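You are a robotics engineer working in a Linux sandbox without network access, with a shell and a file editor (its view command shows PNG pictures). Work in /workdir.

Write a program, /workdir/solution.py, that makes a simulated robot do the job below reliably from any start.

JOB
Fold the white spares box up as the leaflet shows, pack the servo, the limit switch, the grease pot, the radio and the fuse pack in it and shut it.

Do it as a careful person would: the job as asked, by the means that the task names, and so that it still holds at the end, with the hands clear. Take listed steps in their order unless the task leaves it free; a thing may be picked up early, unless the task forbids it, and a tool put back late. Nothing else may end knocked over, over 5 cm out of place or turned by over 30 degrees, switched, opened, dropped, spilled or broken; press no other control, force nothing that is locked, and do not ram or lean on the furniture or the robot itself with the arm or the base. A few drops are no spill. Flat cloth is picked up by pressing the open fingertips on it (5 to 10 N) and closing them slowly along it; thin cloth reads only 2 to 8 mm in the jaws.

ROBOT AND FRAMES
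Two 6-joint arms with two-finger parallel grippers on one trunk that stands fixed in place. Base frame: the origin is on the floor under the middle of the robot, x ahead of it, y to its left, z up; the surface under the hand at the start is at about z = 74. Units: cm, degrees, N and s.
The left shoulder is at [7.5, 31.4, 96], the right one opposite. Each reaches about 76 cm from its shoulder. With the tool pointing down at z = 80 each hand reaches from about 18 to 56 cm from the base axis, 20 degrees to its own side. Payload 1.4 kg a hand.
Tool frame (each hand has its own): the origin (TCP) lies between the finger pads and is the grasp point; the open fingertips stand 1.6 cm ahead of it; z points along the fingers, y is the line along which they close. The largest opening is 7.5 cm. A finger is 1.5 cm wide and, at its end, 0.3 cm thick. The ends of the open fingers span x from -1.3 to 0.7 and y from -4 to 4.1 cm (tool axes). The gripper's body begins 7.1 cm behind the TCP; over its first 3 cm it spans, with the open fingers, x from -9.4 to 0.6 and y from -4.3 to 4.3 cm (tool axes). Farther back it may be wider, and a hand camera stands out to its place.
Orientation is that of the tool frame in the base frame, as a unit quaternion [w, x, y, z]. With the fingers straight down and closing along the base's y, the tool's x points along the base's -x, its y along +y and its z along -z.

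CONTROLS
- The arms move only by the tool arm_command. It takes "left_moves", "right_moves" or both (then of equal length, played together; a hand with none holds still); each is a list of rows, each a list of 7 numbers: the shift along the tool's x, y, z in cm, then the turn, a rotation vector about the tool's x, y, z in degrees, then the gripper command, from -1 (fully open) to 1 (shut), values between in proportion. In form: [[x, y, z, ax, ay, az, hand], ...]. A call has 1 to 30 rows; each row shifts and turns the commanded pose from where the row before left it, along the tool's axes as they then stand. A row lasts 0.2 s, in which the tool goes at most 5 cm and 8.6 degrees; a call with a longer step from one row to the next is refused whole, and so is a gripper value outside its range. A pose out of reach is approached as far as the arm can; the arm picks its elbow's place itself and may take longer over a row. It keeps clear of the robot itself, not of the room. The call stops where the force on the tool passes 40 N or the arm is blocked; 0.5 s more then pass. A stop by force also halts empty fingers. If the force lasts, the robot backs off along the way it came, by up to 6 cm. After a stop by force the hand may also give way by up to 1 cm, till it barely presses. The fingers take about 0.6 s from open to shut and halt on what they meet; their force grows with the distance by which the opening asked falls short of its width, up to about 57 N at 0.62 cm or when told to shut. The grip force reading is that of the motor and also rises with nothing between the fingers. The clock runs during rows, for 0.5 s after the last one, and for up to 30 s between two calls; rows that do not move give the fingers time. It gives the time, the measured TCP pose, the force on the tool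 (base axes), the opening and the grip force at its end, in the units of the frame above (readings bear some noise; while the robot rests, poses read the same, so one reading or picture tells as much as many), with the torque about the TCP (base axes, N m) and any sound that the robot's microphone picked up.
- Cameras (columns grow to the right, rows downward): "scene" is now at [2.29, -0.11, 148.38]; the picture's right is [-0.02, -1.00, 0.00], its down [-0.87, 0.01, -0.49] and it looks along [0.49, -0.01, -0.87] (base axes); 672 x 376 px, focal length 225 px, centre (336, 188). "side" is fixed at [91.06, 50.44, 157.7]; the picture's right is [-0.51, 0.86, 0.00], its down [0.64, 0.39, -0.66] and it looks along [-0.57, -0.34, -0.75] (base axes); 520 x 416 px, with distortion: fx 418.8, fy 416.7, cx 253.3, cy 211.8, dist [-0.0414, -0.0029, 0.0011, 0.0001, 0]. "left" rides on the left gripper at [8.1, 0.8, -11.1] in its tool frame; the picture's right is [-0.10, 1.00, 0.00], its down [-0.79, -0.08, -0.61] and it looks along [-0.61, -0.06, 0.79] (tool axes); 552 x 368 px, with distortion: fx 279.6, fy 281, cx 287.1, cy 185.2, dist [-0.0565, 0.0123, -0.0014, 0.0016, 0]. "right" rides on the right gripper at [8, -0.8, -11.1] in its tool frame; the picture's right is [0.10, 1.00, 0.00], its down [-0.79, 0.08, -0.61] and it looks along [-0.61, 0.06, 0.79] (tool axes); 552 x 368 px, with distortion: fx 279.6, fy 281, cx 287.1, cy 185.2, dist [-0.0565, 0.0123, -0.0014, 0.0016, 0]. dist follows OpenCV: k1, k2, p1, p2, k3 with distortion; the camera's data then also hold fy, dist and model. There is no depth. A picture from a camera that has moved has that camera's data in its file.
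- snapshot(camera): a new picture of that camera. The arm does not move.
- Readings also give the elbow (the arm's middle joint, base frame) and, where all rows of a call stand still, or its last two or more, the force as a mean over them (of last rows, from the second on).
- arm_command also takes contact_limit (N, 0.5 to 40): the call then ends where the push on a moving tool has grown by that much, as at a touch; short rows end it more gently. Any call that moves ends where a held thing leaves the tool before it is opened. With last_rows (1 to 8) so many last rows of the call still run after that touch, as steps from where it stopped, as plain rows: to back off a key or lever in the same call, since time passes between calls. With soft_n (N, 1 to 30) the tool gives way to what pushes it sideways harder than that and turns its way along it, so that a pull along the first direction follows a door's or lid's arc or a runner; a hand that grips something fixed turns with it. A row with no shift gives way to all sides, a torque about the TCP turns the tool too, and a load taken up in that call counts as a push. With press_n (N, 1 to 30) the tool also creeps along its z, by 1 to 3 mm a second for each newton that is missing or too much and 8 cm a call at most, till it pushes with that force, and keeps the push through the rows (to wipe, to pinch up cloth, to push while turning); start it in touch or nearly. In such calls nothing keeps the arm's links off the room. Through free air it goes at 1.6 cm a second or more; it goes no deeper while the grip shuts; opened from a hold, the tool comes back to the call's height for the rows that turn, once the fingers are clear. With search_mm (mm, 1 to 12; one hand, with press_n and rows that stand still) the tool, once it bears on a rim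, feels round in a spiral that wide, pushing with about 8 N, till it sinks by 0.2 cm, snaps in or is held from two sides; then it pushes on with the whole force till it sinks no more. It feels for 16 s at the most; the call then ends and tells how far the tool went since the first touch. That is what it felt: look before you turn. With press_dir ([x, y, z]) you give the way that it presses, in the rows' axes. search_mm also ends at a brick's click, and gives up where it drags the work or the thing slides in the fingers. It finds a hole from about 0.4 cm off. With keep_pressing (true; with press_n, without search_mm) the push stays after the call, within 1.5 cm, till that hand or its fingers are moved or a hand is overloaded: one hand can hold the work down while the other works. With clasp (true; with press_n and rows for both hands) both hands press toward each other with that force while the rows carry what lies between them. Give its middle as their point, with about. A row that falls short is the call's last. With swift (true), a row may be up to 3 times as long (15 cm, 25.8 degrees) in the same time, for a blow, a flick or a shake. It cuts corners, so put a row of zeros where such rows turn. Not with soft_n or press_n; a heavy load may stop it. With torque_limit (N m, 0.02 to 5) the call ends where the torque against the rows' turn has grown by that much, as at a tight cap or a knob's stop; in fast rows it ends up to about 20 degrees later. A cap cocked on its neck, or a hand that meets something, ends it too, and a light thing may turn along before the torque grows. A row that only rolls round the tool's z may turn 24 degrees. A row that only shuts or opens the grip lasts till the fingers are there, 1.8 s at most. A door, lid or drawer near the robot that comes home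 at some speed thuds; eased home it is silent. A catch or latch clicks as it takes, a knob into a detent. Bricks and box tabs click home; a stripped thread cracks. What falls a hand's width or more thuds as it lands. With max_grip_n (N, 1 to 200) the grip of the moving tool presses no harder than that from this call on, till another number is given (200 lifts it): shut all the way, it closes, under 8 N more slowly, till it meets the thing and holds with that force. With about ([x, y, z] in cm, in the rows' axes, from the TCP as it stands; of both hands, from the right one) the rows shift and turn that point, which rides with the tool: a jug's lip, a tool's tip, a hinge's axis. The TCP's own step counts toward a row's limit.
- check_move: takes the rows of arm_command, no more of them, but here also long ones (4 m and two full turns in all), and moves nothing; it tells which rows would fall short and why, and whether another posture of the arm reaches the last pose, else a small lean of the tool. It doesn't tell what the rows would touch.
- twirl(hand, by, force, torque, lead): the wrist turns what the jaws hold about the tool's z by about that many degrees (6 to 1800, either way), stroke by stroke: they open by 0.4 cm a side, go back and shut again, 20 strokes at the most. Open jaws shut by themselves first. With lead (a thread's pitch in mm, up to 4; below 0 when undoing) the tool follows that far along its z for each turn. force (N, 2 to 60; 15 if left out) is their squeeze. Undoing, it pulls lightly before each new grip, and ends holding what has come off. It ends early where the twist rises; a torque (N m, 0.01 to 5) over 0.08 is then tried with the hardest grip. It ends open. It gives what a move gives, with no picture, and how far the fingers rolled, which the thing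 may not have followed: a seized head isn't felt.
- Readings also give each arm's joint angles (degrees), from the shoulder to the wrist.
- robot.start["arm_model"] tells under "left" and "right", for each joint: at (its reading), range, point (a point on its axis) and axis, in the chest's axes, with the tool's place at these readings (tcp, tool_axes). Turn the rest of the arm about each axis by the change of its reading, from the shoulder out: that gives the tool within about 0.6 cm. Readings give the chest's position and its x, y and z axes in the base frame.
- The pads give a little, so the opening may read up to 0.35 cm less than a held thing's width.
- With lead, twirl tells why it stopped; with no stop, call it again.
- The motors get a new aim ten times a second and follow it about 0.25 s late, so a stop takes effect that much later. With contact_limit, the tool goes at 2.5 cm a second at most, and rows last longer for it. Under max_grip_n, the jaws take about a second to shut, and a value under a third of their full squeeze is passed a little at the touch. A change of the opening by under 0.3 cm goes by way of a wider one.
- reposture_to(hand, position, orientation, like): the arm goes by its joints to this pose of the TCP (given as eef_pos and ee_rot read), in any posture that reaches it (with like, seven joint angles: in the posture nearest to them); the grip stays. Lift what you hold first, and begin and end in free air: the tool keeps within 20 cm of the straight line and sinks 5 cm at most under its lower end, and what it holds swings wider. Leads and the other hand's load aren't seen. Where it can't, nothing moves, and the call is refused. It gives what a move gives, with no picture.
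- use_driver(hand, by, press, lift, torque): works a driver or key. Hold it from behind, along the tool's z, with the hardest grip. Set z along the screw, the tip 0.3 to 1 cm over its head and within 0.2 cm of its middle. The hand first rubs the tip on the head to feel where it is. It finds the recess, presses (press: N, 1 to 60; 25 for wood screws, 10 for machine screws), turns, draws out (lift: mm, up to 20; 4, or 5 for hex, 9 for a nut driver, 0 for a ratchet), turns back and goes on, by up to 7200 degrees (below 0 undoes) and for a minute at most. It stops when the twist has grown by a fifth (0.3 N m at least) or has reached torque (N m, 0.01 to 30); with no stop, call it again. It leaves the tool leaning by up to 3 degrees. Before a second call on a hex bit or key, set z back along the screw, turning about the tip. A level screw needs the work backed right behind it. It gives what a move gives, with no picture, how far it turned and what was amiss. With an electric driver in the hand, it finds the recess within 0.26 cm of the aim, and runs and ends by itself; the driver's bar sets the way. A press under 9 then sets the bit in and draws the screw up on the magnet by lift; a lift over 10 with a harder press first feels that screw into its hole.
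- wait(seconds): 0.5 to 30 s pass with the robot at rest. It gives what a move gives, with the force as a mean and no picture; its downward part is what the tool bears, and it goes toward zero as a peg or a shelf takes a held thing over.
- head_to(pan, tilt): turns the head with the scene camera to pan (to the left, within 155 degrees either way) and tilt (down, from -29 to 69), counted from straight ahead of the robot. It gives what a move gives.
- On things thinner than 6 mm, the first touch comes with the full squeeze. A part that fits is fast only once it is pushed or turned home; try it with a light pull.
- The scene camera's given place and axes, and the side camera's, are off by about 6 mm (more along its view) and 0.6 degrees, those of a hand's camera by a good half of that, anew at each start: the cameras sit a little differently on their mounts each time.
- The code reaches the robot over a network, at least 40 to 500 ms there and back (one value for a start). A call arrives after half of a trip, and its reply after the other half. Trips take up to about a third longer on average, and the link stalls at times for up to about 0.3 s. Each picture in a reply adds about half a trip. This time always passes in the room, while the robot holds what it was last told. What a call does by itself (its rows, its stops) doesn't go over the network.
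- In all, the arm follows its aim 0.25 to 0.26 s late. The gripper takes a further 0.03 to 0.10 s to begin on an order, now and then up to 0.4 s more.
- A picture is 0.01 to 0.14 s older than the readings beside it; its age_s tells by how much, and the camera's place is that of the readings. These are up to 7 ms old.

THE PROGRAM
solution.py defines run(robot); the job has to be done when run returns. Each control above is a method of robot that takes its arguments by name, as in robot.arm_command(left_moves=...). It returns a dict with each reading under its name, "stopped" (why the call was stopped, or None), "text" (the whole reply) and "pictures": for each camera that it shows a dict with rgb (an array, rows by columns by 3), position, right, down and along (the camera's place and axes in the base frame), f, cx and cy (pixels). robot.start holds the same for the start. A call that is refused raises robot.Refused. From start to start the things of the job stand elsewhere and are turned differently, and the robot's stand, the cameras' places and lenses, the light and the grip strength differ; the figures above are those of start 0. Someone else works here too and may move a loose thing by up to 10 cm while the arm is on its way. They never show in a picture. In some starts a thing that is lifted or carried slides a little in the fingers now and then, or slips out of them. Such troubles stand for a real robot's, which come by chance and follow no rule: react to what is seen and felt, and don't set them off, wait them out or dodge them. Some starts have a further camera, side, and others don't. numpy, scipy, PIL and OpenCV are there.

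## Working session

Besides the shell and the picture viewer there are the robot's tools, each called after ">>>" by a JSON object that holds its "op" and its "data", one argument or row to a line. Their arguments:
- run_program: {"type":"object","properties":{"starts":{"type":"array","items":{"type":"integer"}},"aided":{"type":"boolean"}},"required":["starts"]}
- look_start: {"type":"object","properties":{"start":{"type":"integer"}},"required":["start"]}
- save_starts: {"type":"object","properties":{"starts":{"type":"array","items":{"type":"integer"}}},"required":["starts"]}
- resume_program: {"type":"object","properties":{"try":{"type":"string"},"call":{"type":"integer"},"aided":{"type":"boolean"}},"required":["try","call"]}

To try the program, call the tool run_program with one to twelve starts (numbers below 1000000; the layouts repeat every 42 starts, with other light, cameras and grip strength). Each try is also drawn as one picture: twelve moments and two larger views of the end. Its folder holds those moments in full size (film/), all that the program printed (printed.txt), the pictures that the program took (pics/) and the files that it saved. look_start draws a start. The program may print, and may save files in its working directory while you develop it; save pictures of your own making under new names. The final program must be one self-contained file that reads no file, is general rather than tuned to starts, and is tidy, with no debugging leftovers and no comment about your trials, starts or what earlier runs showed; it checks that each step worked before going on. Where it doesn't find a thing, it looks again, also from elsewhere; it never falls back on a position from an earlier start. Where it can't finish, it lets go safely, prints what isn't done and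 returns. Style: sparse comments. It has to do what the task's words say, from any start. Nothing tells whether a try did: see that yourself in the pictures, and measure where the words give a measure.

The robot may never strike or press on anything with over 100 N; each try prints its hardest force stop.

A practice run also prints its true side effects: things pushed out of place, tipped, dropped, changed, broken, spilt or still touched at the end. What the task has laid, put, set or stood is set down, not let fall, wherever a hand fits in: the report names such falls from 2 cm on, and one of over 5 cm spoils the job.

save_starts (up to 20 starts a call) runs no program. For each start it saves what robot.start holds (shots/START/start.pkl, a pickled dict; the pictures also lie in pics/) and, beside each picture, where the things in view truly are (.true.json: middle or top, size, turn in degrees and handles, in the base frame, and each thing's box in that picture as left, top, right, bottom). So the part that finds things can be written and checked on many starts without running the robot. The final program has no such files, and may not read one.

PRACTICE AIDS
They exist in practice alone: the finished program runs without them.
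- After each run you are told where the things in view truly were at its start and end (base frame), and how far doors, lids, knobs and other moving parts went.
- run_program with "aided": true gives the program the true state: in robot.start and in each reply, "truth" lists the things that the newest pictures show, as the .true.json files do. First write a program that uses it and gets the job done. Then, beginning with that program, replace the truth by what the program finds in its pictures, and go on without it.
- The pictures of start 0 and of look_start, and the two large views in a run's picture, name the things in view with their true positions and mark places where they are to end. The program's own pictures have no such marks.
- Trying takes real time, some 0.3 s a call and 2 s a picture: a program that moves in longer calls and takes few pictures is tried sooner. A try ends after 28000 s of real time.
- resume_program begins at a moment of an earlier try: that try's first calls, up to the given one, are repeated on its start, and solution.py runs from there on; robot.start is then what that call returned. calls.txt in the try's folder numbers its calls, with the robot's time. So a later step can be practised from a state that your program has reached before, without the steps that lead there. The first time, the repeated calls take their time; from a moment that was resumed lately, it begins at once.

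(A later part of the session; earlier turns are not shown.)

```bash
cd /workdir && cat src/items.py
```

```text
def floor_space(angles):
    """The corners of that part of the floor which the wings and the flap leave free as they come down."""
    left, right = (7.9 - 4.2 * sin(np.clip(angles['wing' + c] - 90, 0, 10)) for c in '-+')
    return np.array([(-left, -7.7), (right, 8.7)])


def picking_ways(name, P, square, slack):
    """Grips on a part that lies at P in the box frame. Square ones are fit for carrying it."""
    ways = []
    slants = [(pitch, 0) for pitch in (-15, 0, 12, 24, 33, 41, 45, 50)] + [(50, 0.9), (50, 1.6)]
    for twist, (pitch, short) in itertools.product(range(0, 360, 15), slants):
        across = abs(sin(twist)) > 0.7 or name == POT
        skew = 0 if name == POT else abs(wrap(twist, 90))
        if square and (skew or pitch > 41) or name == 'radio' and abs(sin(twist)) < 0.4:
            continue
        tip = (-short * sin(twist), short * cos(twist), 1.05 + 0.4 * (pitch > 45))
        grip = hand_pose(np.eye(4), tip, 1, 0, pitch, twist, at=vec(0.1, 0, 0.9 + 0.7 * (pitch > 45)))
        span = PARTS[name][2][int(across)]
        cost = abs(pitch) / 12 + skew / 8 + 3 * short + 2 * (across == (name == 'limit switch'))
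        ways.append(Way(cost, [shift(0, 0, 3.5) @ P @ grip, P @ grip], OPEN if skew else min(span + slack, OPEN), [name],
                        bend=0, grip=grip, span=span, kind=(pitch, across)))
    return ways


def packing_ways(name, pick, packed, angles, end):
    """Places on the floor for a part in this grip. The pot goes in the middle, the others in the corners at that end."""
    ways, width = [], round(pick.span + 0.6, 1)
    cloud, finger = hand_cloud(width)
    space = floor_space(angles) + ((0.9, 0.8), (-0.9, -1.6))
    angles = {**angles, **{ear: max(angles[ear], 90) + 4 for ear in ('back ear+', 'back ear-')}}

    def way_to(place, cost=0):
        return Way(pick.cost + cost, [place @ pick.grip, shift(0, 0, 7.5) @ place @ pick.grip], width,
                   only=pick.arm, margin=0.2, bend=0, pick=pick, place=place)

    for yaw in range(0, 360, 30 if name == POT else 90):
        turned = planar(0, 0, yaw, CARD)
        rim = apply(turned, outline(name))
        ideal = space - (rim[:, :2].min(0), rim[:, :2].max(0))
        low, high = ideal.copy()
        for corner, axis in itertools.product((low, high), np.eye(2)):
            while abs(corner @ axis) > 2 and not way_to(shift(*corner * axis, 0) @ turned).clear(angles):
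                corner -= 0.2 * np.sign(corner) * axis
        grid = np.array(list(itertools.product(*np.linspace(low, high, 21).T)))
        places = np.array([shift(u, v, 0) @ turned for u, v in grid])
        gap = gap_to(packed, spread(places, np.r_[outline(name), outline(name) / 2, apply(pick.grip, cloud[finger])]))
        if name == POT:
            cost = 1.5 * np.linalg.norm(grid - (0, 0.2 + 1.2 * end), axis=1)
        else:
            cost = 1.5 * (np.minimum(grid - ideal[0], ideal[1] - grid)[:, 0] + np.abs(grid[:, 1] - ideal[int(end > 0), 1]))
        cost += 8 * np.maximum(0.5 - gap, 0)
        tried = (way_to(places[i], cost[i]) for i in np.argsort(cost)[:150] if gap[i] > 0.1)
        ways += itertools.islice((way for way in tried if way.clear(angles)), 2)
    return ways


def leeway(name, P, angles):
    """How far a part at this pose of the box frame lies inside the way of the wings and the flap."""
    body = apply(P, outline(name) * (*np.divide(PARTS[name][0][:2], PARTS[name][2]), 1))[:, :2]
    low, high = floor_space(angles)
    return min((body - low).min(), (high - body).min())


class Packer(Folder):
    def __init__(self, robot):
        super().__init__(robot)
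        self.packed = {}

    def overviews(self):
        """Pictures of the table, from the head and then from the hands."""
        self.park()
        yield self.picture()
        for k, arm in itertools.product(range(4), self.arms):
            x, y = (self.B[:2, 3], (43, 30 * arm.side), (55, 20 * arm.side), (50, 50 * arm.side))[k]
            heading = bearing(y - arm.chain.points[0, 1], x - arm.chain.points[0, 0])
            goal = hand_pose(planar(x, y, heading, TABLE), (-10, 0, 18), 1, 0, 12, 90)
            if arm.room(goal[None])[0] > 3:
                self.travel({arm: goal}, 12, OPEN)
                yield self.picture(arm)
                self.park(arm)

    def spot(self, name, wrong=()):
        """Searches the table and the box for a part, but not at the wrong places."""
        areas = [(apply(self.B, middle), reach) for middle, reach in (((0, 0, 0), 60), ((0, 0, CARD), 12), ((0, 22, CARD), 14))]
        best = (0, None)
        for picture in self.overviews():
            best = max(best, *(sight_part(picture, name, *area, 0.3, wrong) for area in areas), key=lambda found: found[0])
            if best[0] > 0.62:
                break
        if best[0] < 0.45:
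            raise Trouble(f'the {name} was not found')
        return best[1]

    def close_look(self, arm, name, P):
        merit, P = sight_part(self.picture(arm), name, P[:3, 3], 12, 0.15)
        return P if merit > 0.55 else None

    def picks(self, name, square=True):
        """The grips on a part that are in reach, the best of each kind for each arm."""
        slack, margin = (1.0, 0.15) if self.in_box(name) else (2.2, 0.5)
        ways = [w for w in picking_ways(name, inv(self.B) @ self.loose[name], square, slack)
                if w.clearance(self.angles) > margin and gap_to(self.packed, apply(w.poses[1], hand_cloud(w.width)[0])) > 0.1]
        table = self.costs(ways, self.B[None], 3 if square else 0.5)[0]
        found = {}
        for j, k in zip(*np.unravel_index(np.argsort(table, None), table.shape)):
            if np.isfinite(table[j, k]) and (k, ways[j].kind) not in found:
                found[k, ways[j].kind] = Way(**{**vars(ways[j]), 'arm': self.arms[k], 'cost': table[j, k]})
        return list(found.values())

    def grasp(self, name, pick):
        """Looks at the part from just above it and shuts the jaws on it. Tells whether they hold it."""
        arm, P = pick.arm, self.loose.pop(name)
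        self.hover(arm, shift(0, 0, 3.5) @ P @ pick.grip, pick.width)
        seen = self.close_look(arm, name, P)
        if seen is None:
            return False
        turn = 0 if name == POT else wrap(yaw_of(seen) - yaw_of(P), 180)
        self.loose[name] = seen = planar(*seen[:2, 3], yaw_of(P) + turn, P[2, 3])
        if apart(seen, P)[0] > 1.5 or abs(turn) > 12:
            return False
        self.go(arm, shift(0, 0, 2.2) @ seen @ pick.grip, speed=5)
        self.settle(arm, 0.2)
        if not self.go(arm, seen @ pick.grip, speed=4):
            self.settle(arm, 0.2)
            self.jaws(arm, 0, rest=6, max_grip_n=30)
            if arm.width > 1.4:
                return True
        self.let_go(arm, pick.width)
        return False

    def free_move(self, pick, name, goal):
        """A short move for a part in this grip, to a free place within easy reach and clear of the box's slide to a goal."""
        arm, P, rim = pick.arm, self.loose[name], footprint(self.angles)
        grip, avoid, rim = P @ pick.grip, swept(self.B, goal, rim).reshape(-1, 3), apply(self.B, rim)
        low, high = np.minimum(self.bounds[0], P[:2, 3]) - 5, np.maximum(self.bounds[1], P[:2, 3]) + 5

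        def fitness(move):
            path = spread(np.array([shift(*s * move) @ P for s in np.arange(1, 7) / 6]), outline(name))
            end = path[-1, :, :2]
            hand = Way(0, [inv(self.B) @ shift(*s * move) @ grip for s in (0.33, 0.67, 1)], OPEN).clearance(self.angles)
            gaps = vec(self.part_gap(path, [name]).min(), np.linalg.norm(path[:, ::2, None] - rim, axis=-1).min() + 0.5, hand,
                       gap_to({name: shift(*move) @ P}, avoid), end[:, 0].min() - self.edge, np.min([end - low, high - end]))
            radius = np.linalg.norm((P[:3, 3] + move - arm.chain.points[0])[:2])
            room = arm.room((shift(*move) @ grip)[None])[0]
            return np.minimum(gaps, 1) @ (20, 20, 50, 20, 20, 20) + 2 * min(gaps.min(), 4) + min(room, 3) - abs(radius - 42)

        return max((r * vec(cos(a), sin(a), 0) for r in (2, 4, 8, 12, 16) for a in range(0, 360, 20)), key=fitness)

    def in_box(self, name):
        return np.abs((inv(self.B) @ self.loose[name])[:2, 3]).max() < 8

    def inward_move(self, name):
        """A short move for a held part, away from the walls."""
        P = inv(self.B) @ self.loose[name]

        def fitness(move):
            Q = shift(*move) @ P
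            return min(leeway(name, Q, self.angles), 0.9) + min(gap_to(self.packed, apply(Q, outline(name))), 0.3) - 0.1 * np.linalg.norm(move)

        return self.B[:3, :3] @ max((r * vec(cos(a), sin(a), 0) for r in (1, 1.5, 2) for a in range(0, 360, 15)), key=fitness)

    def shift_part(self, name, pick, move):
        arm = pick.arm
        if self.grasp(name, pick):
            start = arm.goal
            self.go(arm, *[shift(*(s * move + (0, 0, up))) @ start for s, up in ((0.15, 0.8), (1, 0.8), (1, 0))], speed=5, rest=2)
            self.let_go(arm, min(arm.width + 2, pick.width), 3.5)
            self.look(arm)
            self.note_part(name, self.close_look(arm, name, shift(*move) @ self.loose[name]))

    def unblock(self, name):
        """Slides the box off the line from the nearer shoulder to a part. Tells whether it lay on that line."""
        spot, rim = self.loose[name][:2, 3], footprint(self.angles)[::3]
        toward = min((arm.chain.points[0, :2] - spot for arm in self.arms), key=np.linalg.norm)
        line = spot + np.outer(np.arange(0, 25, 3), unit(toward))

        def overlap(B):
            return max(11 - np.linalg.norm(apply(B, rim)[:, None, :2] - line, axis=-1).min(), 0)

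        goal = min(self.places(), key=lambda place: place[1] + 10 * overlap(place[0]), default=[self.B])[0]
        helps = overlap(goal) < overlap(self.B) - 1.5
        if helps:
            self.slide_box(goal)
        return helps

    def bring_in_reach(self, name, needed):
        """Shifts a part that no upright grip reaches, or that lies in the box too near a wall."""
        shifts = [(pick, self.inward_move(name) if self.in_box(name) else self.free_move(pick, name, self.B))
                  for pick in self.picks(name, False)[:4]]
        useful = [(pick, move) for pick, move in shifts if self.in_box(name) or np.linalg.norm(move) > 5]
        if useful:
            self.shift_part(name, *useful[0])
        elif not self.unblock(name) and needed:
            if not shifts:
                raise Trouble(f'the {name} is out of reach')
            self.shift_part(name, *shifts[0])

    def in_the_way(self, name, goal):
        if name not in self.loose or self.in_box(name):
            return False
        rim, part = footprint(self.angles), {name: self.loose[name]}
        return gap_to(part, swept(self.B, goal, rim)).min() < min(0.3, gap_to(part, apply(self.B, rim)) - 0.3)

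    def check_parts(self):
        """Makes sure where the loose parts lie, as far as the head sees them."""
        self.park()
        picture = self.picture()
        for name, P in self.loose.items():
            if sight_part(picture, name, P[:3, 3], 1.5, 0.3)[0] < 0.4:
                merit, seen = sight_part(picture, name, P[:3, 3], 21, 0.3)
                self.loose[name] = seen if merit > 0.52 else P

    def slide_box(self, goal):
        """Takes the parts that the card would sweep along out of its way first."""
        if self.loose:
            self.check_parts()
        for _, name in itertools.product(range(3), PARTS):
            if name not in self.loose and name not in self.packed:
                self.note_part(name, self.spot(name))
            for pick in self.picks(name, False)[:1] if self.in_the_way(name, goal) else ():
                self.shift_part(name, pick, self.free_move(pick, name, goal))
        super().slide_box(goal)

    def note_part(self, name, P):
        """Counts a part that was seen at P as packed or loose."""
        self.loose.pop(name, None)
        if P is not None and leeway(name, inv(self.B) @ P, self.angles) > 0:
            self.packed[name] = inv(self.B) @ P
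        elif P is not None:
            self.loose[name] = P

    def lower_in(self, way):
        """Lowers a held part to its place on the floor. Tells whether it got there."""
        arm, goal = way.arm, self.B @ way.poses[0]
        self.go(arm, shift(0, 0, 5.8) @ goal, speed=6)
        self.settle(arm, 0.2)
        for above in (2.8, 1.2, -0.1):
            if self.go(arm, shift(0, 0, above) @ goal, speed=4) or arm.width < 1.4:
                return False
            if arm.force[2] > 12:
                return (arm.now - goal)[2, 3] < 1.3
            if above > 2:
                self.settle(arm, 0.15)
        return True

    def take_stock(self, picture, reach):
        """Updates where the packed parts lie. Returns those that the picture shows."""
        sightings = {name: sight_part(picture, name, (self.B @ P)[:3, 3], reach, 0.2) for name, P in self.packed.items()}
        seen = {name: inv(self.B) @ P for name, (merit, P) in sightings.items() if merit > 0.8}
        self.packed.update(seen)
        return seen

    def stow(self, name, way):
        """Carries the held part into the box and sets it down."""
        arm = way.arm
        del self.loose[name]
        arm.busy = True
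        for _ in range(4):
            self.travel({arm: self.B @ way.poses[1]}, self.height() + 0.6)
            if arm.width < 1.4:
                break
            self.take_stock(self.look(arm).views[0].picture, 8)
            better = self.best(self.places_for(name, way.pick)) or way
            if apart(better.place, way.place)[0] > 0.8 or apart(better.place, way.place)[1] > 1:
                way = better
                self.travel({arm: self.B @ way.poses[1]}, self.height() + 0.6)
            if self.lower_in(way):
                break
        if arm.width > 1.4:
            self.jaws(arm, arm.width + 1.0, rest=3)
        self.go(arm, shift(0, 0, 7) @ arm.goal, speed=6)
        self.jaws(arm, OPEN, rest=2, max_grip_n=200)
        self.take_stock(self.look(arm).views[0].picture, 2.5)
        self.note_part(name, self.close_look(arm, name, self.B @ way.place))
        arm.busy = False

    def places_for(self, name, pick):
        end, depths = -1 if pick.arm is self.front_arm() else 1, np.array([T[1, 3] for T in self.packed.values()])
        if name == POT:
            end = np.sign(depths.sum())
        elif (end * depths > 2.5).sum() > 1:
            end = -end
        return packing_ways(name, pick, self.packed, self.angles, end)

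    def packing_way(self, name, fussy):
        """The best way to pick a part up and put it in. Where there is none, it moves the box or a part instead."""
        picks = self.picks(name)
        ways = [way for pick in picks for way in self.places_for(name, pick)]
        upright = [way for way in ways if way.pick.kind[0] <= 24]
        neat = [way for way in upright if way.cost < way.pick.cost + 2.5]
        for options in filter(None, (neat, upright, not fussy and ways)):
            if self.best(options):
                return self.best(options)
            goal = None if self.in_box(name) else self.better_place([options])[1]
            if goal is not None:
                return self.slide_box(goal)
        if not upright and any(pick.kind[0] <= 12 for pick in picks) and POT in self.packed and not self.in_box(name):
            self.loose[POT] = self.B @ self.packed.pop(POT)  # it takes up the room, and is set down anew
            return self.pack(POT)
        return self.bring_in_reach(name, not (fussy and ways))

    def pack(self, name):
        wrong = []
        for attempt in range(10):
            if name not in self.loose:
                self.note_part(name, self.spot(name, wrong))
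            if name in self.packed:
                return
            before, way = self.loose[name], self.packing_way(name, attempt < 3)
            if way and self.grasp(name, way.pick):
                self.stow(name, way)
            elif way and name not in self.loose:
                self.loose[name] = before
                by_a_wall = not self.in_box(name) and gap_to({name: before}, apply(self.B, footprint(self.angles))) < 4
                if not (by_a_wall and self.unblock(name)):
                    wrong.append(self.loose.pop(name)[:2, 3])
            if name in self.packed:
                return
        raise Trouble(f'the {name} could not be packed')
```

```bash
cd /workdir && cat src/folds.py
```

```text
LEVEL = -2.5  # the roll that puts one fingertip on the card and the other on the table
TOED = -5.0  # the same, with the tip on the table sure to touch
GRIPPED = 0.12  # shut jaws read wider than this with card between them
SPOTS = {'side': (-6, 0, 6), 'wing': (-2, 0, 2), 'flap': (-4, 0, 4), 'roll': (-2, 0, 2), 'fron': (-3, 0, 3)}


def crease_frames(name, angles):
    """Hinge frames at the places along a flap where a hand may work."""
    return [hinge_frame(name, angles) @ shift(0, y + {'wing+': 1.2, 'wing-': -1.2}.get(name, 0), 0) for y in SPOTS[name[:4]]]


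def about_crease(H, degrees):
    """The turn that folds the panel of this hinge frame on by so many degrees."""
    return turn_about(apply(H, (0, 0, CARD / 2)), -H[:3, 1] * degrees)


def jaw_pose(frame, inner, outer, y, side, pitch):
    """The pose and opening that put the two fingertips at these (x, z) of a frame."""
    (a, b), (c, d) = inner, outer
    return hand_pose(frame, ((a + c) / 2, y, (b + d) / 2), side, bearing(d - b, c - a), pitch), float(np.hypot(c - a, d - b))


def rolled(way, anchor, roll, width):
    """The hand's pose in the box frame with one fingertip on the card, anchor cm inside the crease."""
    return hand_pose(way.H, (-anchor, 0, CARD), way.side, roll, way.pitch, at=TIP - vec(0, way.side * width / 2, 0))


def tip_loads(way, outer):
    """The push of each fingertip, when the one outside the flap bears this share."""
    return vec(1 - outer, outer)[::way.side] * way.force


def sweeping_ways(name, angles):
    """One fingertip bears on the card inside a flap, while the hand rolls about it and the other one lifts the flap."""
    length, angle = panel_length(name), np.clip(angles[name], 0, 90)
    outer = length * cos(angle) + 0.4 + 0.7 * sin(angle)
    anchor = 1.25 if name == 'roll' else min(7.4 - outer, length + 1.3)
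    tops = (43,) if name == 'roll' else (29,) if angle < 8 else (42, 33) if angle < 50 else (35,)
    ways = []
    for H, side, pitch, top in itertools.product(crease_frames(name, angles), (1, -1), (-12, 0, 12, 24), tops):
        way = Way(abs(pitch) / (5 if angle < 8 else 12) + (tops[0] - top) / 4, [], 6.0, family(name), apply(H, (-anchor, 0, 0)),
                  H=H, side=side, pitch=pitch, top=top, anchor=anchor, span=anchor + outer, length=length, angle=angle, roll=0)
        start = rolled(way, anchor, 0, way.span)
        way.poses = np.array([shift(0, 0, length * sin(angle) + 2) @ start, start, rolled(way, anchor, top / 2, way.span - 1),
                              rolled(way, anchor, top, 4)])
        if name == 'roll':
            way.touches = way.touches + ['front ear+', 'front ear-']
            way.cost += abs(H[0, 3]) + 3 * (pitch < 10) - abs(pitch) / 8
        ways.append(way)
    return ways


def ear_ways(arm, name, angles, most):
    """The jaws take an ear from above and turn it in. To reach farther, they may hold its wall upright meanwhile."""
    H, wall, ways = hinge_frame(name), PANELS[name][0], []
    up, out = H[:3, 1] * np.sign(H[0, 1] * H[0, 3]), H[:3, 0]
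    edge_on = pose(np.array([np.cross(out, up), out, up]).T, apply(H, (0, 0, CARD / 2)))
    turns = np.r_[np.linspace(angles[name], most, 12), np.linspace(0.9 * most, 0.58 * most, 4)]
    for first, last in ((min(angles[wall] + 5, 90),) * 2, (92, 88)):
        walls = np.interp(turns - angles[name], (0, 40), (first, last))
        ears = np.array([panel_poses({wall: a, name: b})[NAMES.index(name)] for a, b in zip(walls, turns)])
        for side, pitch in itertools.product((1, -1), (-15, 0, 12, 24, 33)):
            path = ears @ hand_pose(edge_on, (0, 3.9, 0.8) if side > 0 else (0, 3.2, 0.5), side, 0, pitch)
            entry = shift(np.sign(H[0, 3]) * 3.8 * (cos(angles[wall]) - cos(first)), 0, 0) @ path[0]
            ways.append(Way(abs(pitch) / 12 + (first == 92), [shift(0, 0, 3) @ entry, entry, *path[:12:2], path[11]], 2.5,
                            [name, wall], only=arm, path=path))
    return ways


def drawing_ways(angles, move):
    """The hand takes a wall that stands, leaning it in so that its fold is kept; or else it bears on the floor."""
    ways = []
    for name in standing_walls(angles):
        for H, side, pitch in itertools.product(crease_frames(name, angles), (1, -1), (-12, 0, 12, 24, 33)):
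            T = about_crease(H, angles[name] - 90) @ hand_pose(H, (0, 0, 2.8), side, np.clip(90 - angles[name], 0, 7), pitch)
            lifted = [shift(0, 0, 3) @ T, move @ shift(0, 0, 4.5) @ T]
            ways.append(Way(abs(pitch) / 12, [T, move @ T] + lifted, 3.0, [name], fixed=[0, 2], bend=20))
    for u, v, twist, pitch in itertools.product((-4, 0, 4), (1, 5), range(0, 360, 30), (0, 15, 28)) if not ways else ():
        T = hand_pose(np.eye(4), (u, v, CARD), 1, 0, pitch, twist)
        ways.append(Way(pitch / 12 + abs(u) / 4, [T, move @ T, shift(0, 0, 3) @ T], 7.5, fixed=[0, 2]))
    return ways


def holding_ways(arm, end, depths):
    """Shut jaws bear on the card at these distances from one end of the floor, leaning away from it."""
    H = hinge_frame(end)
    ways = []
    for x, y, side, pitch in itertools.product(depths, (-3, 0, 3), (1, -1), (0, 14, 26)):
        T = hand_pose(H, (-x, y, CARD), side, 26, pitch)
        ways.append(Way(pitch / 12 + abs(y) / 6 + (max(depths) - x) / 2, [T, shift(0, 0, 7) @ T], 0.0, only=arm, bears=T[:3, 3]))
    return ways


def seating_ways(arm):
    """Shut jaws bear on the top of the front wall, and leave the room over the box free."""
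    ways = []
    for twist, pitch in itertools.product(range(0, 360, 30), (0, 12, 24)):
        T = hand_pose(np.eye(4), (0, -8.85, 5.2), 1, 0, pitch, twist)
        if apply(T, hand_points(0.0))[:, 1].max() < -2:
            ways.append(Way(pitch / 24 + abs(sin(twist)), [T, shift(0, 0, 7) @ T], 0.0, NAMES, only=arm, bears=T[:3, 3]))
    return ways


def carried(grip, start, front, lean):
    """Where a hand that took the upright roll-over at one angle of the front wall goes, for another one and a lean inward."""
    inner = NAMES.index('inner')
    before, after = (panel_poses({'front': f, 'roll': 90 + tilt - f})[inner] for f, tilt in ((start, 0), (front, lean)))
    return after @ inv(before) @ grip


def lifting_ways(arm, angles):
    """The jaws take the roll-over, crease it by leaning inward, and draw the front wall up by it."""
    start, ways = max(angles['front'], 0), []
    rise = shift(0, WALL * (1 - cos(start)), WALL * sin(start))
    for H, side, pitch, lean in itertools.product(rise @ np.array(crease_frames('roll', {})), (1, -1), (-12, 0, 12, 24), (42, 34)):
        poses = [hand_pose(H, tip, side, 0, pitch) for tip in ((2.5, 0, 0.4), (2.5, 0, 3.5), (0, 0, 2.7))]
        poses += [carried(poses[2], start, front, lean) for front in (0, 45, 85)]
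        ways.append(Way(abs(pitch) / 12 + (42 - lean) / 4, poses + [poses[4] @ shift(0, 0, -4)], 3.0,
                        family('front') + ['front ear+', 'front ear-'], only=arm, H=H, side=side, pitch=pitch, lean=lean))
    return ways


def tucking_tips():
    """The (x, z) of the fingertip that folds the roll-over down, and of the one that backs the front wall.

    The wall is set nearly upright first, and leans out a little till the roll-over has passed over the ears.
    """
    tips = [((8, 7.2), (9, 7.2)), ((0.6, 7.5), (6.4, 3.4)), ((-0.7, 8), (3, 4.1)), ((-2.4, 8.3), (0.9, 4.4))]
    for a in range(62, 173, 10):
        x, z, radius = (np.interp(a, (62, 115, 170), values) for values in ((0.8, 0.9, -0.45), (5.7, 5.6, 5.45), (3.75, 3.5, 3.3)))
        inner = x - radius * sin(a) + 0.15 * cos(a), z + radius * cos(a) + 0.15 * sin(a)
        tips.append((inner, (0.3 + 0.7 * max(x, 0), np.clip(inner[1] - 0.3, 2.2, 3.9))))
    return tips


def tucking_ways(arm):
    """The jaws fold the roll-over down near one end; then the hand leans along the wall and its body bears on the top."""
    H = hinge_frame('front')
    ways = []
    for side, pitch in itertools.product((1, -1), (-24, -12, 0, 12, 24)):
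        path = [jaw_pose(H, *tips, 4.5 * side, side, pitch) for tips in tucking_tips()]
        seat = hand_pose(H, (-0.35, 4.5 * side, 3.3), side, 0, -30)
        shove = [hand_pose(H, (x, 4.5 * side, 4.3), side, -40, pitch) for x in (7, 0)]
        poses = [path[k][0] for k in (0, 1, 2, 3, 8, -1)] + [seat, shift(0, 0, 3) @ path[0][0], shift(0, 0, 5) @ seat]
        ways.append(Way(abs(pitch) / 12, poses, 4.2, NAMES, vec(0, -4, 0), only=arm, fixed=[0, 1], path=path, seat=seat,
                        shove=np.array(shove)))
    return ways


class Folder(Planner):
    def hover(self, arm, goal, width):
        """Takes a hand to the goal over the top of the box, after taking the other one out of the way."""
        other = self.other(arm)
        if not (other.busy or self.parked(other)):
            self.park(other)
        self.travel({arm: goal}, self.height(), width)

    def approach(self, arm, goal, above, width, **options):
        self.hover(arm, shift(0, 0, above) @ goal, width)
        self.go(arm, goal, speed=4, **options)
        self.settle(arm)

    def lift_off(self, arm, cm):
        """Takes the load off a hand that bears down, and raises it."""
        rows = self.track(arm, [shift(0, 0, 0.02 * arm.load.sum()) @ arm.goal], 10, rest=2, load=(0, 0))
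        arm.load = np.zeros(2)
        self.play({arm: rows + self.track(arm, [shift(0, 0, cm + 0.5) @ arm.goal], 10)[1:]}, max_grip_n=200)

    def slide_box(self, goal):
        """Draws the box over the table, as far toward the goal as one hand reaches."""
        for share in (1, 0.6, 0.3):
            end = blend(self.B, goal, share)
            ways = drawing_ways(self.angles, inv(self.B) @ end)
            way = self.best([w for w in ways if w.clear(self.angles)])
            if way:
                break
        else:
            raise Trouble('the box could not be moved')
        arm, start = way.arm, self.B @ way.poses[0]
        if way.touches:
            self.approach(arm, start, 3, 3.0)
            self.jaws(arm, 0, rest=4, max_grip_n=200)
        else:
            self.approach(arm, shift(0, 0, 0.4) @ start, 1.5, OPEN)
            self.press(arm, (4, 4), 0.4)
        touch, move = arm.now, end @ inv(self.B)
        self.go(arm, move @ arm.goal, speed=5)
        miss = (move @ touch - arm.now)[:3, 3]
        self.go(arm, shift(miss[0], miss[1], 0) @ arm.goal, speed=3)
        moved = arm.now @ inv(touch) @ self.B
        self.B = planar(*moved[:2, 3], yaw_of(moved), TABLE)
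        if way.touches:
            self.let_go(arm)
        else:
            arm.goal = shift(*(arm.now[:2, 3] - arm.goal[:2, 3]), 0) @ arm.goal
            self.lift_off(arm, 5)
        self.look(arm, slide=2.5)

    def set_down(self, way):
        """Puts the fingertips on either side of a flap's edge and bears down. Tells whether that went well."""
        arm, flat = way.arm, way.angle < 8
        roll = TOED if flat else LEVEL
        start = self.B @ rolled(way, way.anchor, roll, way.span)
        self.approach(arm, shift(0, 0, 0.45) @ start, way.length * sin(way.angle) + 1.2, way.span)
        if flat:
            self.press(arm, (4.5, 4.5), 0.45)
            self.go(arm, (arm.goal @ shift(0, -0.55 * way.side, 0), way.span - 1.2), rest=3, max_grip_n=20)
            way.anchor = np.clip(arm.width - way.length * cos(way.angle), way.anchor - 0.7, way.anchor)
        stopped = self.press(arm, 0.88 * tip_loads(way, 0.4)) if flat else self.press(arm, 0.62 * tip_loads(way, 0), 0.45)
        way.sunk = way.level = (self.B @ rolled(way, way.anchor, roll, arm.width) - arm.goal)[2, 3]
        way.origin = 0.0
        way.origin = self.inside(way) - way.anchor
        return not stopped

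    def inside(self, way):
        """How far inside the crease the inner fingertip stands."""
        return -apply(inv(self.B @ way.H) @ way.arm.now, TIP - vec(0, way.side * way.arm.width / 2, 0))[0] - way.origin

    def roll_to(self, way, roll, width, jaws=None, pull=0.3, **options):
        """Rolls the hand about its inner fingertip, and keeps that one's push up."""
        way.sunk += 0.7 * self.sinking(way.arm)
        way.roll = roll
        goal = shift(0, 0, -way.sunk) @ self.B @ rolled(way, way.anchor + pull, roll, width)
        options.setdefault('load', tip_loads(way, 0))
        return self.go(way.arm, goal, speed=2.5, width=jaws or width, **options)

    def bear(self, way):
        """Puts the whole load on the inner fingertip."""
        before = way.arm.goal[2, 3]
        stopped = self.press(way.arm, tip_loads(way, 0))
        way.sunk = way.level = way.sunk + before - way.arm.goal[2, 3]
        return stopped

    def prise(self, way):
        """Rolls the hand while its jaws pinch the edge of a flap that lies flat."""
        arm = way.arm
        jaws = arm.width - 2
        for roll, force, load in ((TOED, 7, arm.load), (0, 14, tip_loads(way, 0))):
            if self.roll_to(way, roll, arm.width - 0.05, jaws, 0.1 * (roll > TOED), load=load, rest=2 * (roll == TOED), max_grip_n=force):
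                return False
            if arm.squeeze < 1.5:
                return False
        way.sunk += 0.7 * self.sinking(arm)
        way.roll = way.top
        arc = [rolled(way, way.anchor + 0.1, roll, arm.width - 0.4 * (roll / 30) ** 2) for roll in np.linspace(0, way.top, 5)[1:]]
        return not self.go(arm, *shift(0, 0, -way.sunk) @ self.B @ np.array(arc), speed=6.5, width=jaws, max_grip_n=18)

    def roll_up(self, way, most):
        """Rolls the hand while its jaws press on a raised flap's edge; lays the flap over once the edge has slid up the pad."""
        arm = way.arm
        for roll in np.linspace(LEVEL, way.top, 5):
            steep = np.degrees(np.arcsin(min(sin(way.angle) + way.anchor / way.length * sin(roll - LEVEL), sin(79))))
            width = way.anchor * cos(roll) + way.length * cos(steep)
            jaws = max(width - 1.2, way.anchor * cos(roll) + 0.85)
            force = 12 if steep > 52 else 8.5
            if roll == LEVEL:
                stopped = self.roll_to(way, roll, width, jaws, load=arm.load, rest=4, max_grip_n=force) or self.bear(way)
            else:
                stopped = self.roll_to(way, roll, width, jaws if jaws < arm.opening - 0.32 else arm.opening, max_grip_n=force)
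            if stopped:
                return False
        inside = self.inside(way)
        if arm.width - inside * cos(roll) > way.length * cos(64) or inside < 2.6:
            return True
        radius = min(0.75 * way.length, inside * sin(way.top))
        for angle in np.arange(roll + 85, most + 12, 12).clip(0, most):
            turned = about_crease(np.eye(4), angle)
            tip, edge = (apply(turned, (r, 0, z))[[0, 2]] + (inside, -CARD) for r, z in ((radius, 0), (way.length, CARD)))
            if edge @ tip < 0:
                break
            if self.roll_to(way, bearing(tip[1], tip[0]), np.linalg.norm(tip), pull=0.8, max_grip_n=30):
                return False
        return True

    def sweep(self, way, most):
        """Works a flap up as far as one placing of the hand allows, and keeps it there so that the fold sets."""
        arm = way.arm
        if self.set_down(way) and (self.prise(way) if way.angle < 8 else self.roll_up(way, most)):
            self.take(self.robot.wait(seconds=5))
            span = min(way.anchor + way.length + 0.3, OPEN)
            steps = ((way.roll, arm.width + 0.5, way.sunk - 0.1), (way.roll / 2, span, way.level - 0.15), (4, span, way.level - 0.3))
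            self.go(arm, *[(shift(0, 0, -sunk) @ self.B @ rolled(way, way.anchor, r, w), w) for r, w, sunk in steps],
                    speed=7, load=arm.load / 2)
        else:
            self.jaws(arm, min(arm.width + 2, OPEN), max_grip_n=200)
        self.lift_off(arm, way.length + 1)

    def stand_up(self, way, length, angle, rise=0.0):
        """Takes a half raised flap between the jaws, which set it upright as they shut."""
        arm, H = way.arm, self.B @ way.H
        depth = min(length * sin(angle) - 0.25, 2.4)
        low = length * sin(angle) + CARD / 2 - depth
        ends = length * cos(angle), low * cos(angle) / sin(angle)
        outer = max(ends) + (0.7 if angle < 45 else 1.3)
        inner = min(ends) - 1.3 if angle > 30 else -0.5
        self.approach(arm, hand_pose(H, ((outer + inner) / 2, 0, low), way.side, 0, way.pitch), depth + 1, outer - inner)
        self.jaws(arm, 0, rest=3, max_grip_n=9)
        tips = [((length - depth / sin(a) / 2) * cos(a), 0, (length + rise) * sin(a) + CARD / 2 - depth)
                for a in np.linspace(angle, 90, 5)[1:]]
        self.go(arm, *[hand_pose(H, tip, way.side, 0, way.pitch) for tip in tips], speed=2.5, max_grip_n=22)
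        self.jaws(arm, 0, rest=2, max_grip_n=200)
        return arm.squeeze > 10 and GRIPPED < arm.width < 0.45

    def fold_ear(self, name, way, hold):
        arm, path = way.arm, self.B @ way.path
        self.hold_down(hold)
        self.approach(arm, self.B @ way.poses[1], 3, 4.0)
        self.go(arm, (path[0], 1.5), (path[0], 0), speed=3, rest=4, max_grip_n=200)
        changed = {PANELS[name][0]: (30, 100)}
        if arm.width > GRIPPED:
            self.go(arm, *path[1:12], speed=8)
            changed = {name: (55 if arm.width > GRIPPED else -10, 120)}
            self.take(self.robot.wait(seconds=4))
            self.go(arm, *path[12:], speed=8)
        self.let_go(arm)
        self.release(hold.arm)
        self.look(arm, changed=changed)

    def raise_flap(self, name, most, enough, later=()):
        """Folds up a flap that lies on the table, till it rests at enough degrees. A way that gains nothing is dropped."""
        dropped, stops = set(), self.force_stops
        for _ in range(16):
            before = self.angles[name]
            if before >= enough - len(dropped):
                return
            ways = sweeping_ways(name, self.angles)
            ahead = later or [sweeping_ways(name, {**self.angles, name: 75})]
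            try:
                way = self.choose([w for w in ways if (w.side, w.pitch) not in dropped], later=ahead)
            except Trouble:
                way = self.choose(ways, later=ahead)
            way.force = max((26 if before < 8 else 25) - 3 * (self.force_stops - stops), 17)
            self.sweep(way, most)
            laid_over = way.roll != way.top
            highest = 0 if way.roll < 5 else 45 if before < 8 else 50 if not most else 0.62 * most + 1 if laid_over else 72
            self.look(way.arm, changed={name: (0, max(before + 15, highest))})
            if before < 58:
                self.angles[name] = min(self.angles[name], 80)  # to stay upright, it has to be laid over from a steep start
            if self.angles[name] < before + 2:
                dropped.add((way.side, way.pitch))
        raise Trouble(f'the {name} did not fold up')

    def let_go(self, arm, width=2.5, rise=4.5):
        self.jaws(arm, width, rest=2)
        self.go(arm, shift(0, 0, rise) @ arm.goal)

    def front_arm(self):
        return self.arms[int(self.B[1, 1] > 0)]

    def back_arm(self):
        return self.other(self.front_arm())

    def hold_down(self, way, force=14):
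        self.approach(way.arm, shift(0, 0, 0.4) @ self.B @ way.poses[0], 1.5, 0.0)
        self.press(way.arm, (force / 2, force / 2), 0.4)
        way.arm.busy = True

    def seat_top(self, way):
        """Presses the top of the front wall down as far as it goes, and keeps the box held by it."""
        self.hold_down(way, 16)
        for force in (14, 9):
            self.press(way.arm, (force, force))
            self.take(self.robot.wait(seconds=4))

    def release(self, arm):
        self.lift_off(arm, 7)
        arm.busy = False

    def lift_front(self, way, hold):
        """Creases the roll-over and draws the front wall up by it."""
        arm, start = way.arm, max(self.angles['front'], 0)
        self.hold_down(hold)
        held = self.stand_up(way, panel_length('roll'), start + self.angles['roll'], 0.5)
        if held:
            grip = inv(self.B) @ arm.goal
            bend = [(start * (1 - s), way.lean * s) for s in np.linspace(0, 1, 7)[1:]]
            for part, seconds in ((bend, 6), ([(a, way.lean) for a in np.linspace(0, 85, 9)[1:]], 4)):
                self.go(arm, *[self.B @ carried(grip, start, *angles) for angles in part], speed=5)
                self.take(self.robot.wait(seconds=seconds))
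            held = arm.width > GRIPPED
            self.go(arm, *[self.B @ carried(grip, start, a, way.lean) for a in (72, 60, 48)], speed=6)
        self.jaws(arm, 3.0, rest=2)
        self.go(arm, arm.goal @ shift(0, 0, -4.5))
        self.release(hold.arm)
        self.look(arm, changed={'front': (25, 65), 'roll': (40, 90)} if held else {'front': (0, 60), 'roll': (0, 90)})
        if self.angles['roll'] < 25:
            self.angles['roll'] = min(self.angles['roll'], 7)  # too low for the jaws: it has to be prised up further

    def roll_over(self, way):
        """Folds the roll-over down over the ears. Tells whether it went in without a jam."""
        arm, path = way.arm, [(self.B @ T, width) for T, width in way.path]
        self.approach(arm, path[0][0], 2, path[0][1])
        if self.angles['front'] < 44:
            self.go(arm, *[(T, 0.0) for T in self.B @ way.shove], speed=6)
            self.take(self.robot.wait(seconds=6))
            self.go(arm, self.B @ way.shove[0], path[0], speed=7)
        self.go(arm, *path[1:4], speed=4, max_grip_n=200)
        for goal in path[4:]:
            if arm.squeeze > 6 and arm.width > 4.8:
                return False
            self.go(arm, goal, speed=3)
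            for _ in range(3):
                if max(arm.force[2], arm.squeeze) < 21:
                    break
                self.take(self.robot.wait(seconds=3))
            if arm.force[2] > 26:
                return False
            arm.trim = arm.trim + 0.7 * vec(1, 1, arm.force[2] < 17) * (apply(arm.goal, TIP) - apply(arm.now, TIP))
        return True

    def click_in(self, way):
        """Holds the roll-over in with the jaws, and presses on its top with the hand's body."""
        arm = way.arm
        for width in (0.86, 0.78, 0.92):
            self.jaws(arm, 0.6, rest=16)
            arm.trim = np.zeros(3)
            self.go(arm, self.B @ way.seat, speed=5, width=1.4)
            self.settle(arm, 0.25)
            self.jaws(arm, width, rest=5)
            self.go(arm, rest=28, press_n=30, press_dir=(-arm.read[2, :3]).tolist())
            self.jaws(arm, 1.3, rest=10)
            self.pin_aim(arm)
            if 'click' in self.heard:
                return

    def tuck_roll(self, way, hold):
        """Folds the roll-over down and presses its tabs into their slots. Tells whether they clicked."""
        self.hold_down(hold)
        self.heard = ''
        if self.roll_over(way):
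            self.click_in(way)
        self.let_go(way.arm, max(way.arm.width + 1.5, 3.0), 7)
        self.release(hold.arm)
        clicked = 'click' in self.heard
        if clicked:
            self.angles.update({'front': 90, 'roll': 180, 'side+': 89, 'side-': 89, 'front ear+': 90, 'front ear-': 90})
        self.look(way.arm, changed=None if clicked else {'front': (0, 95), 'roll': (30, 135)})
        return clicked
```

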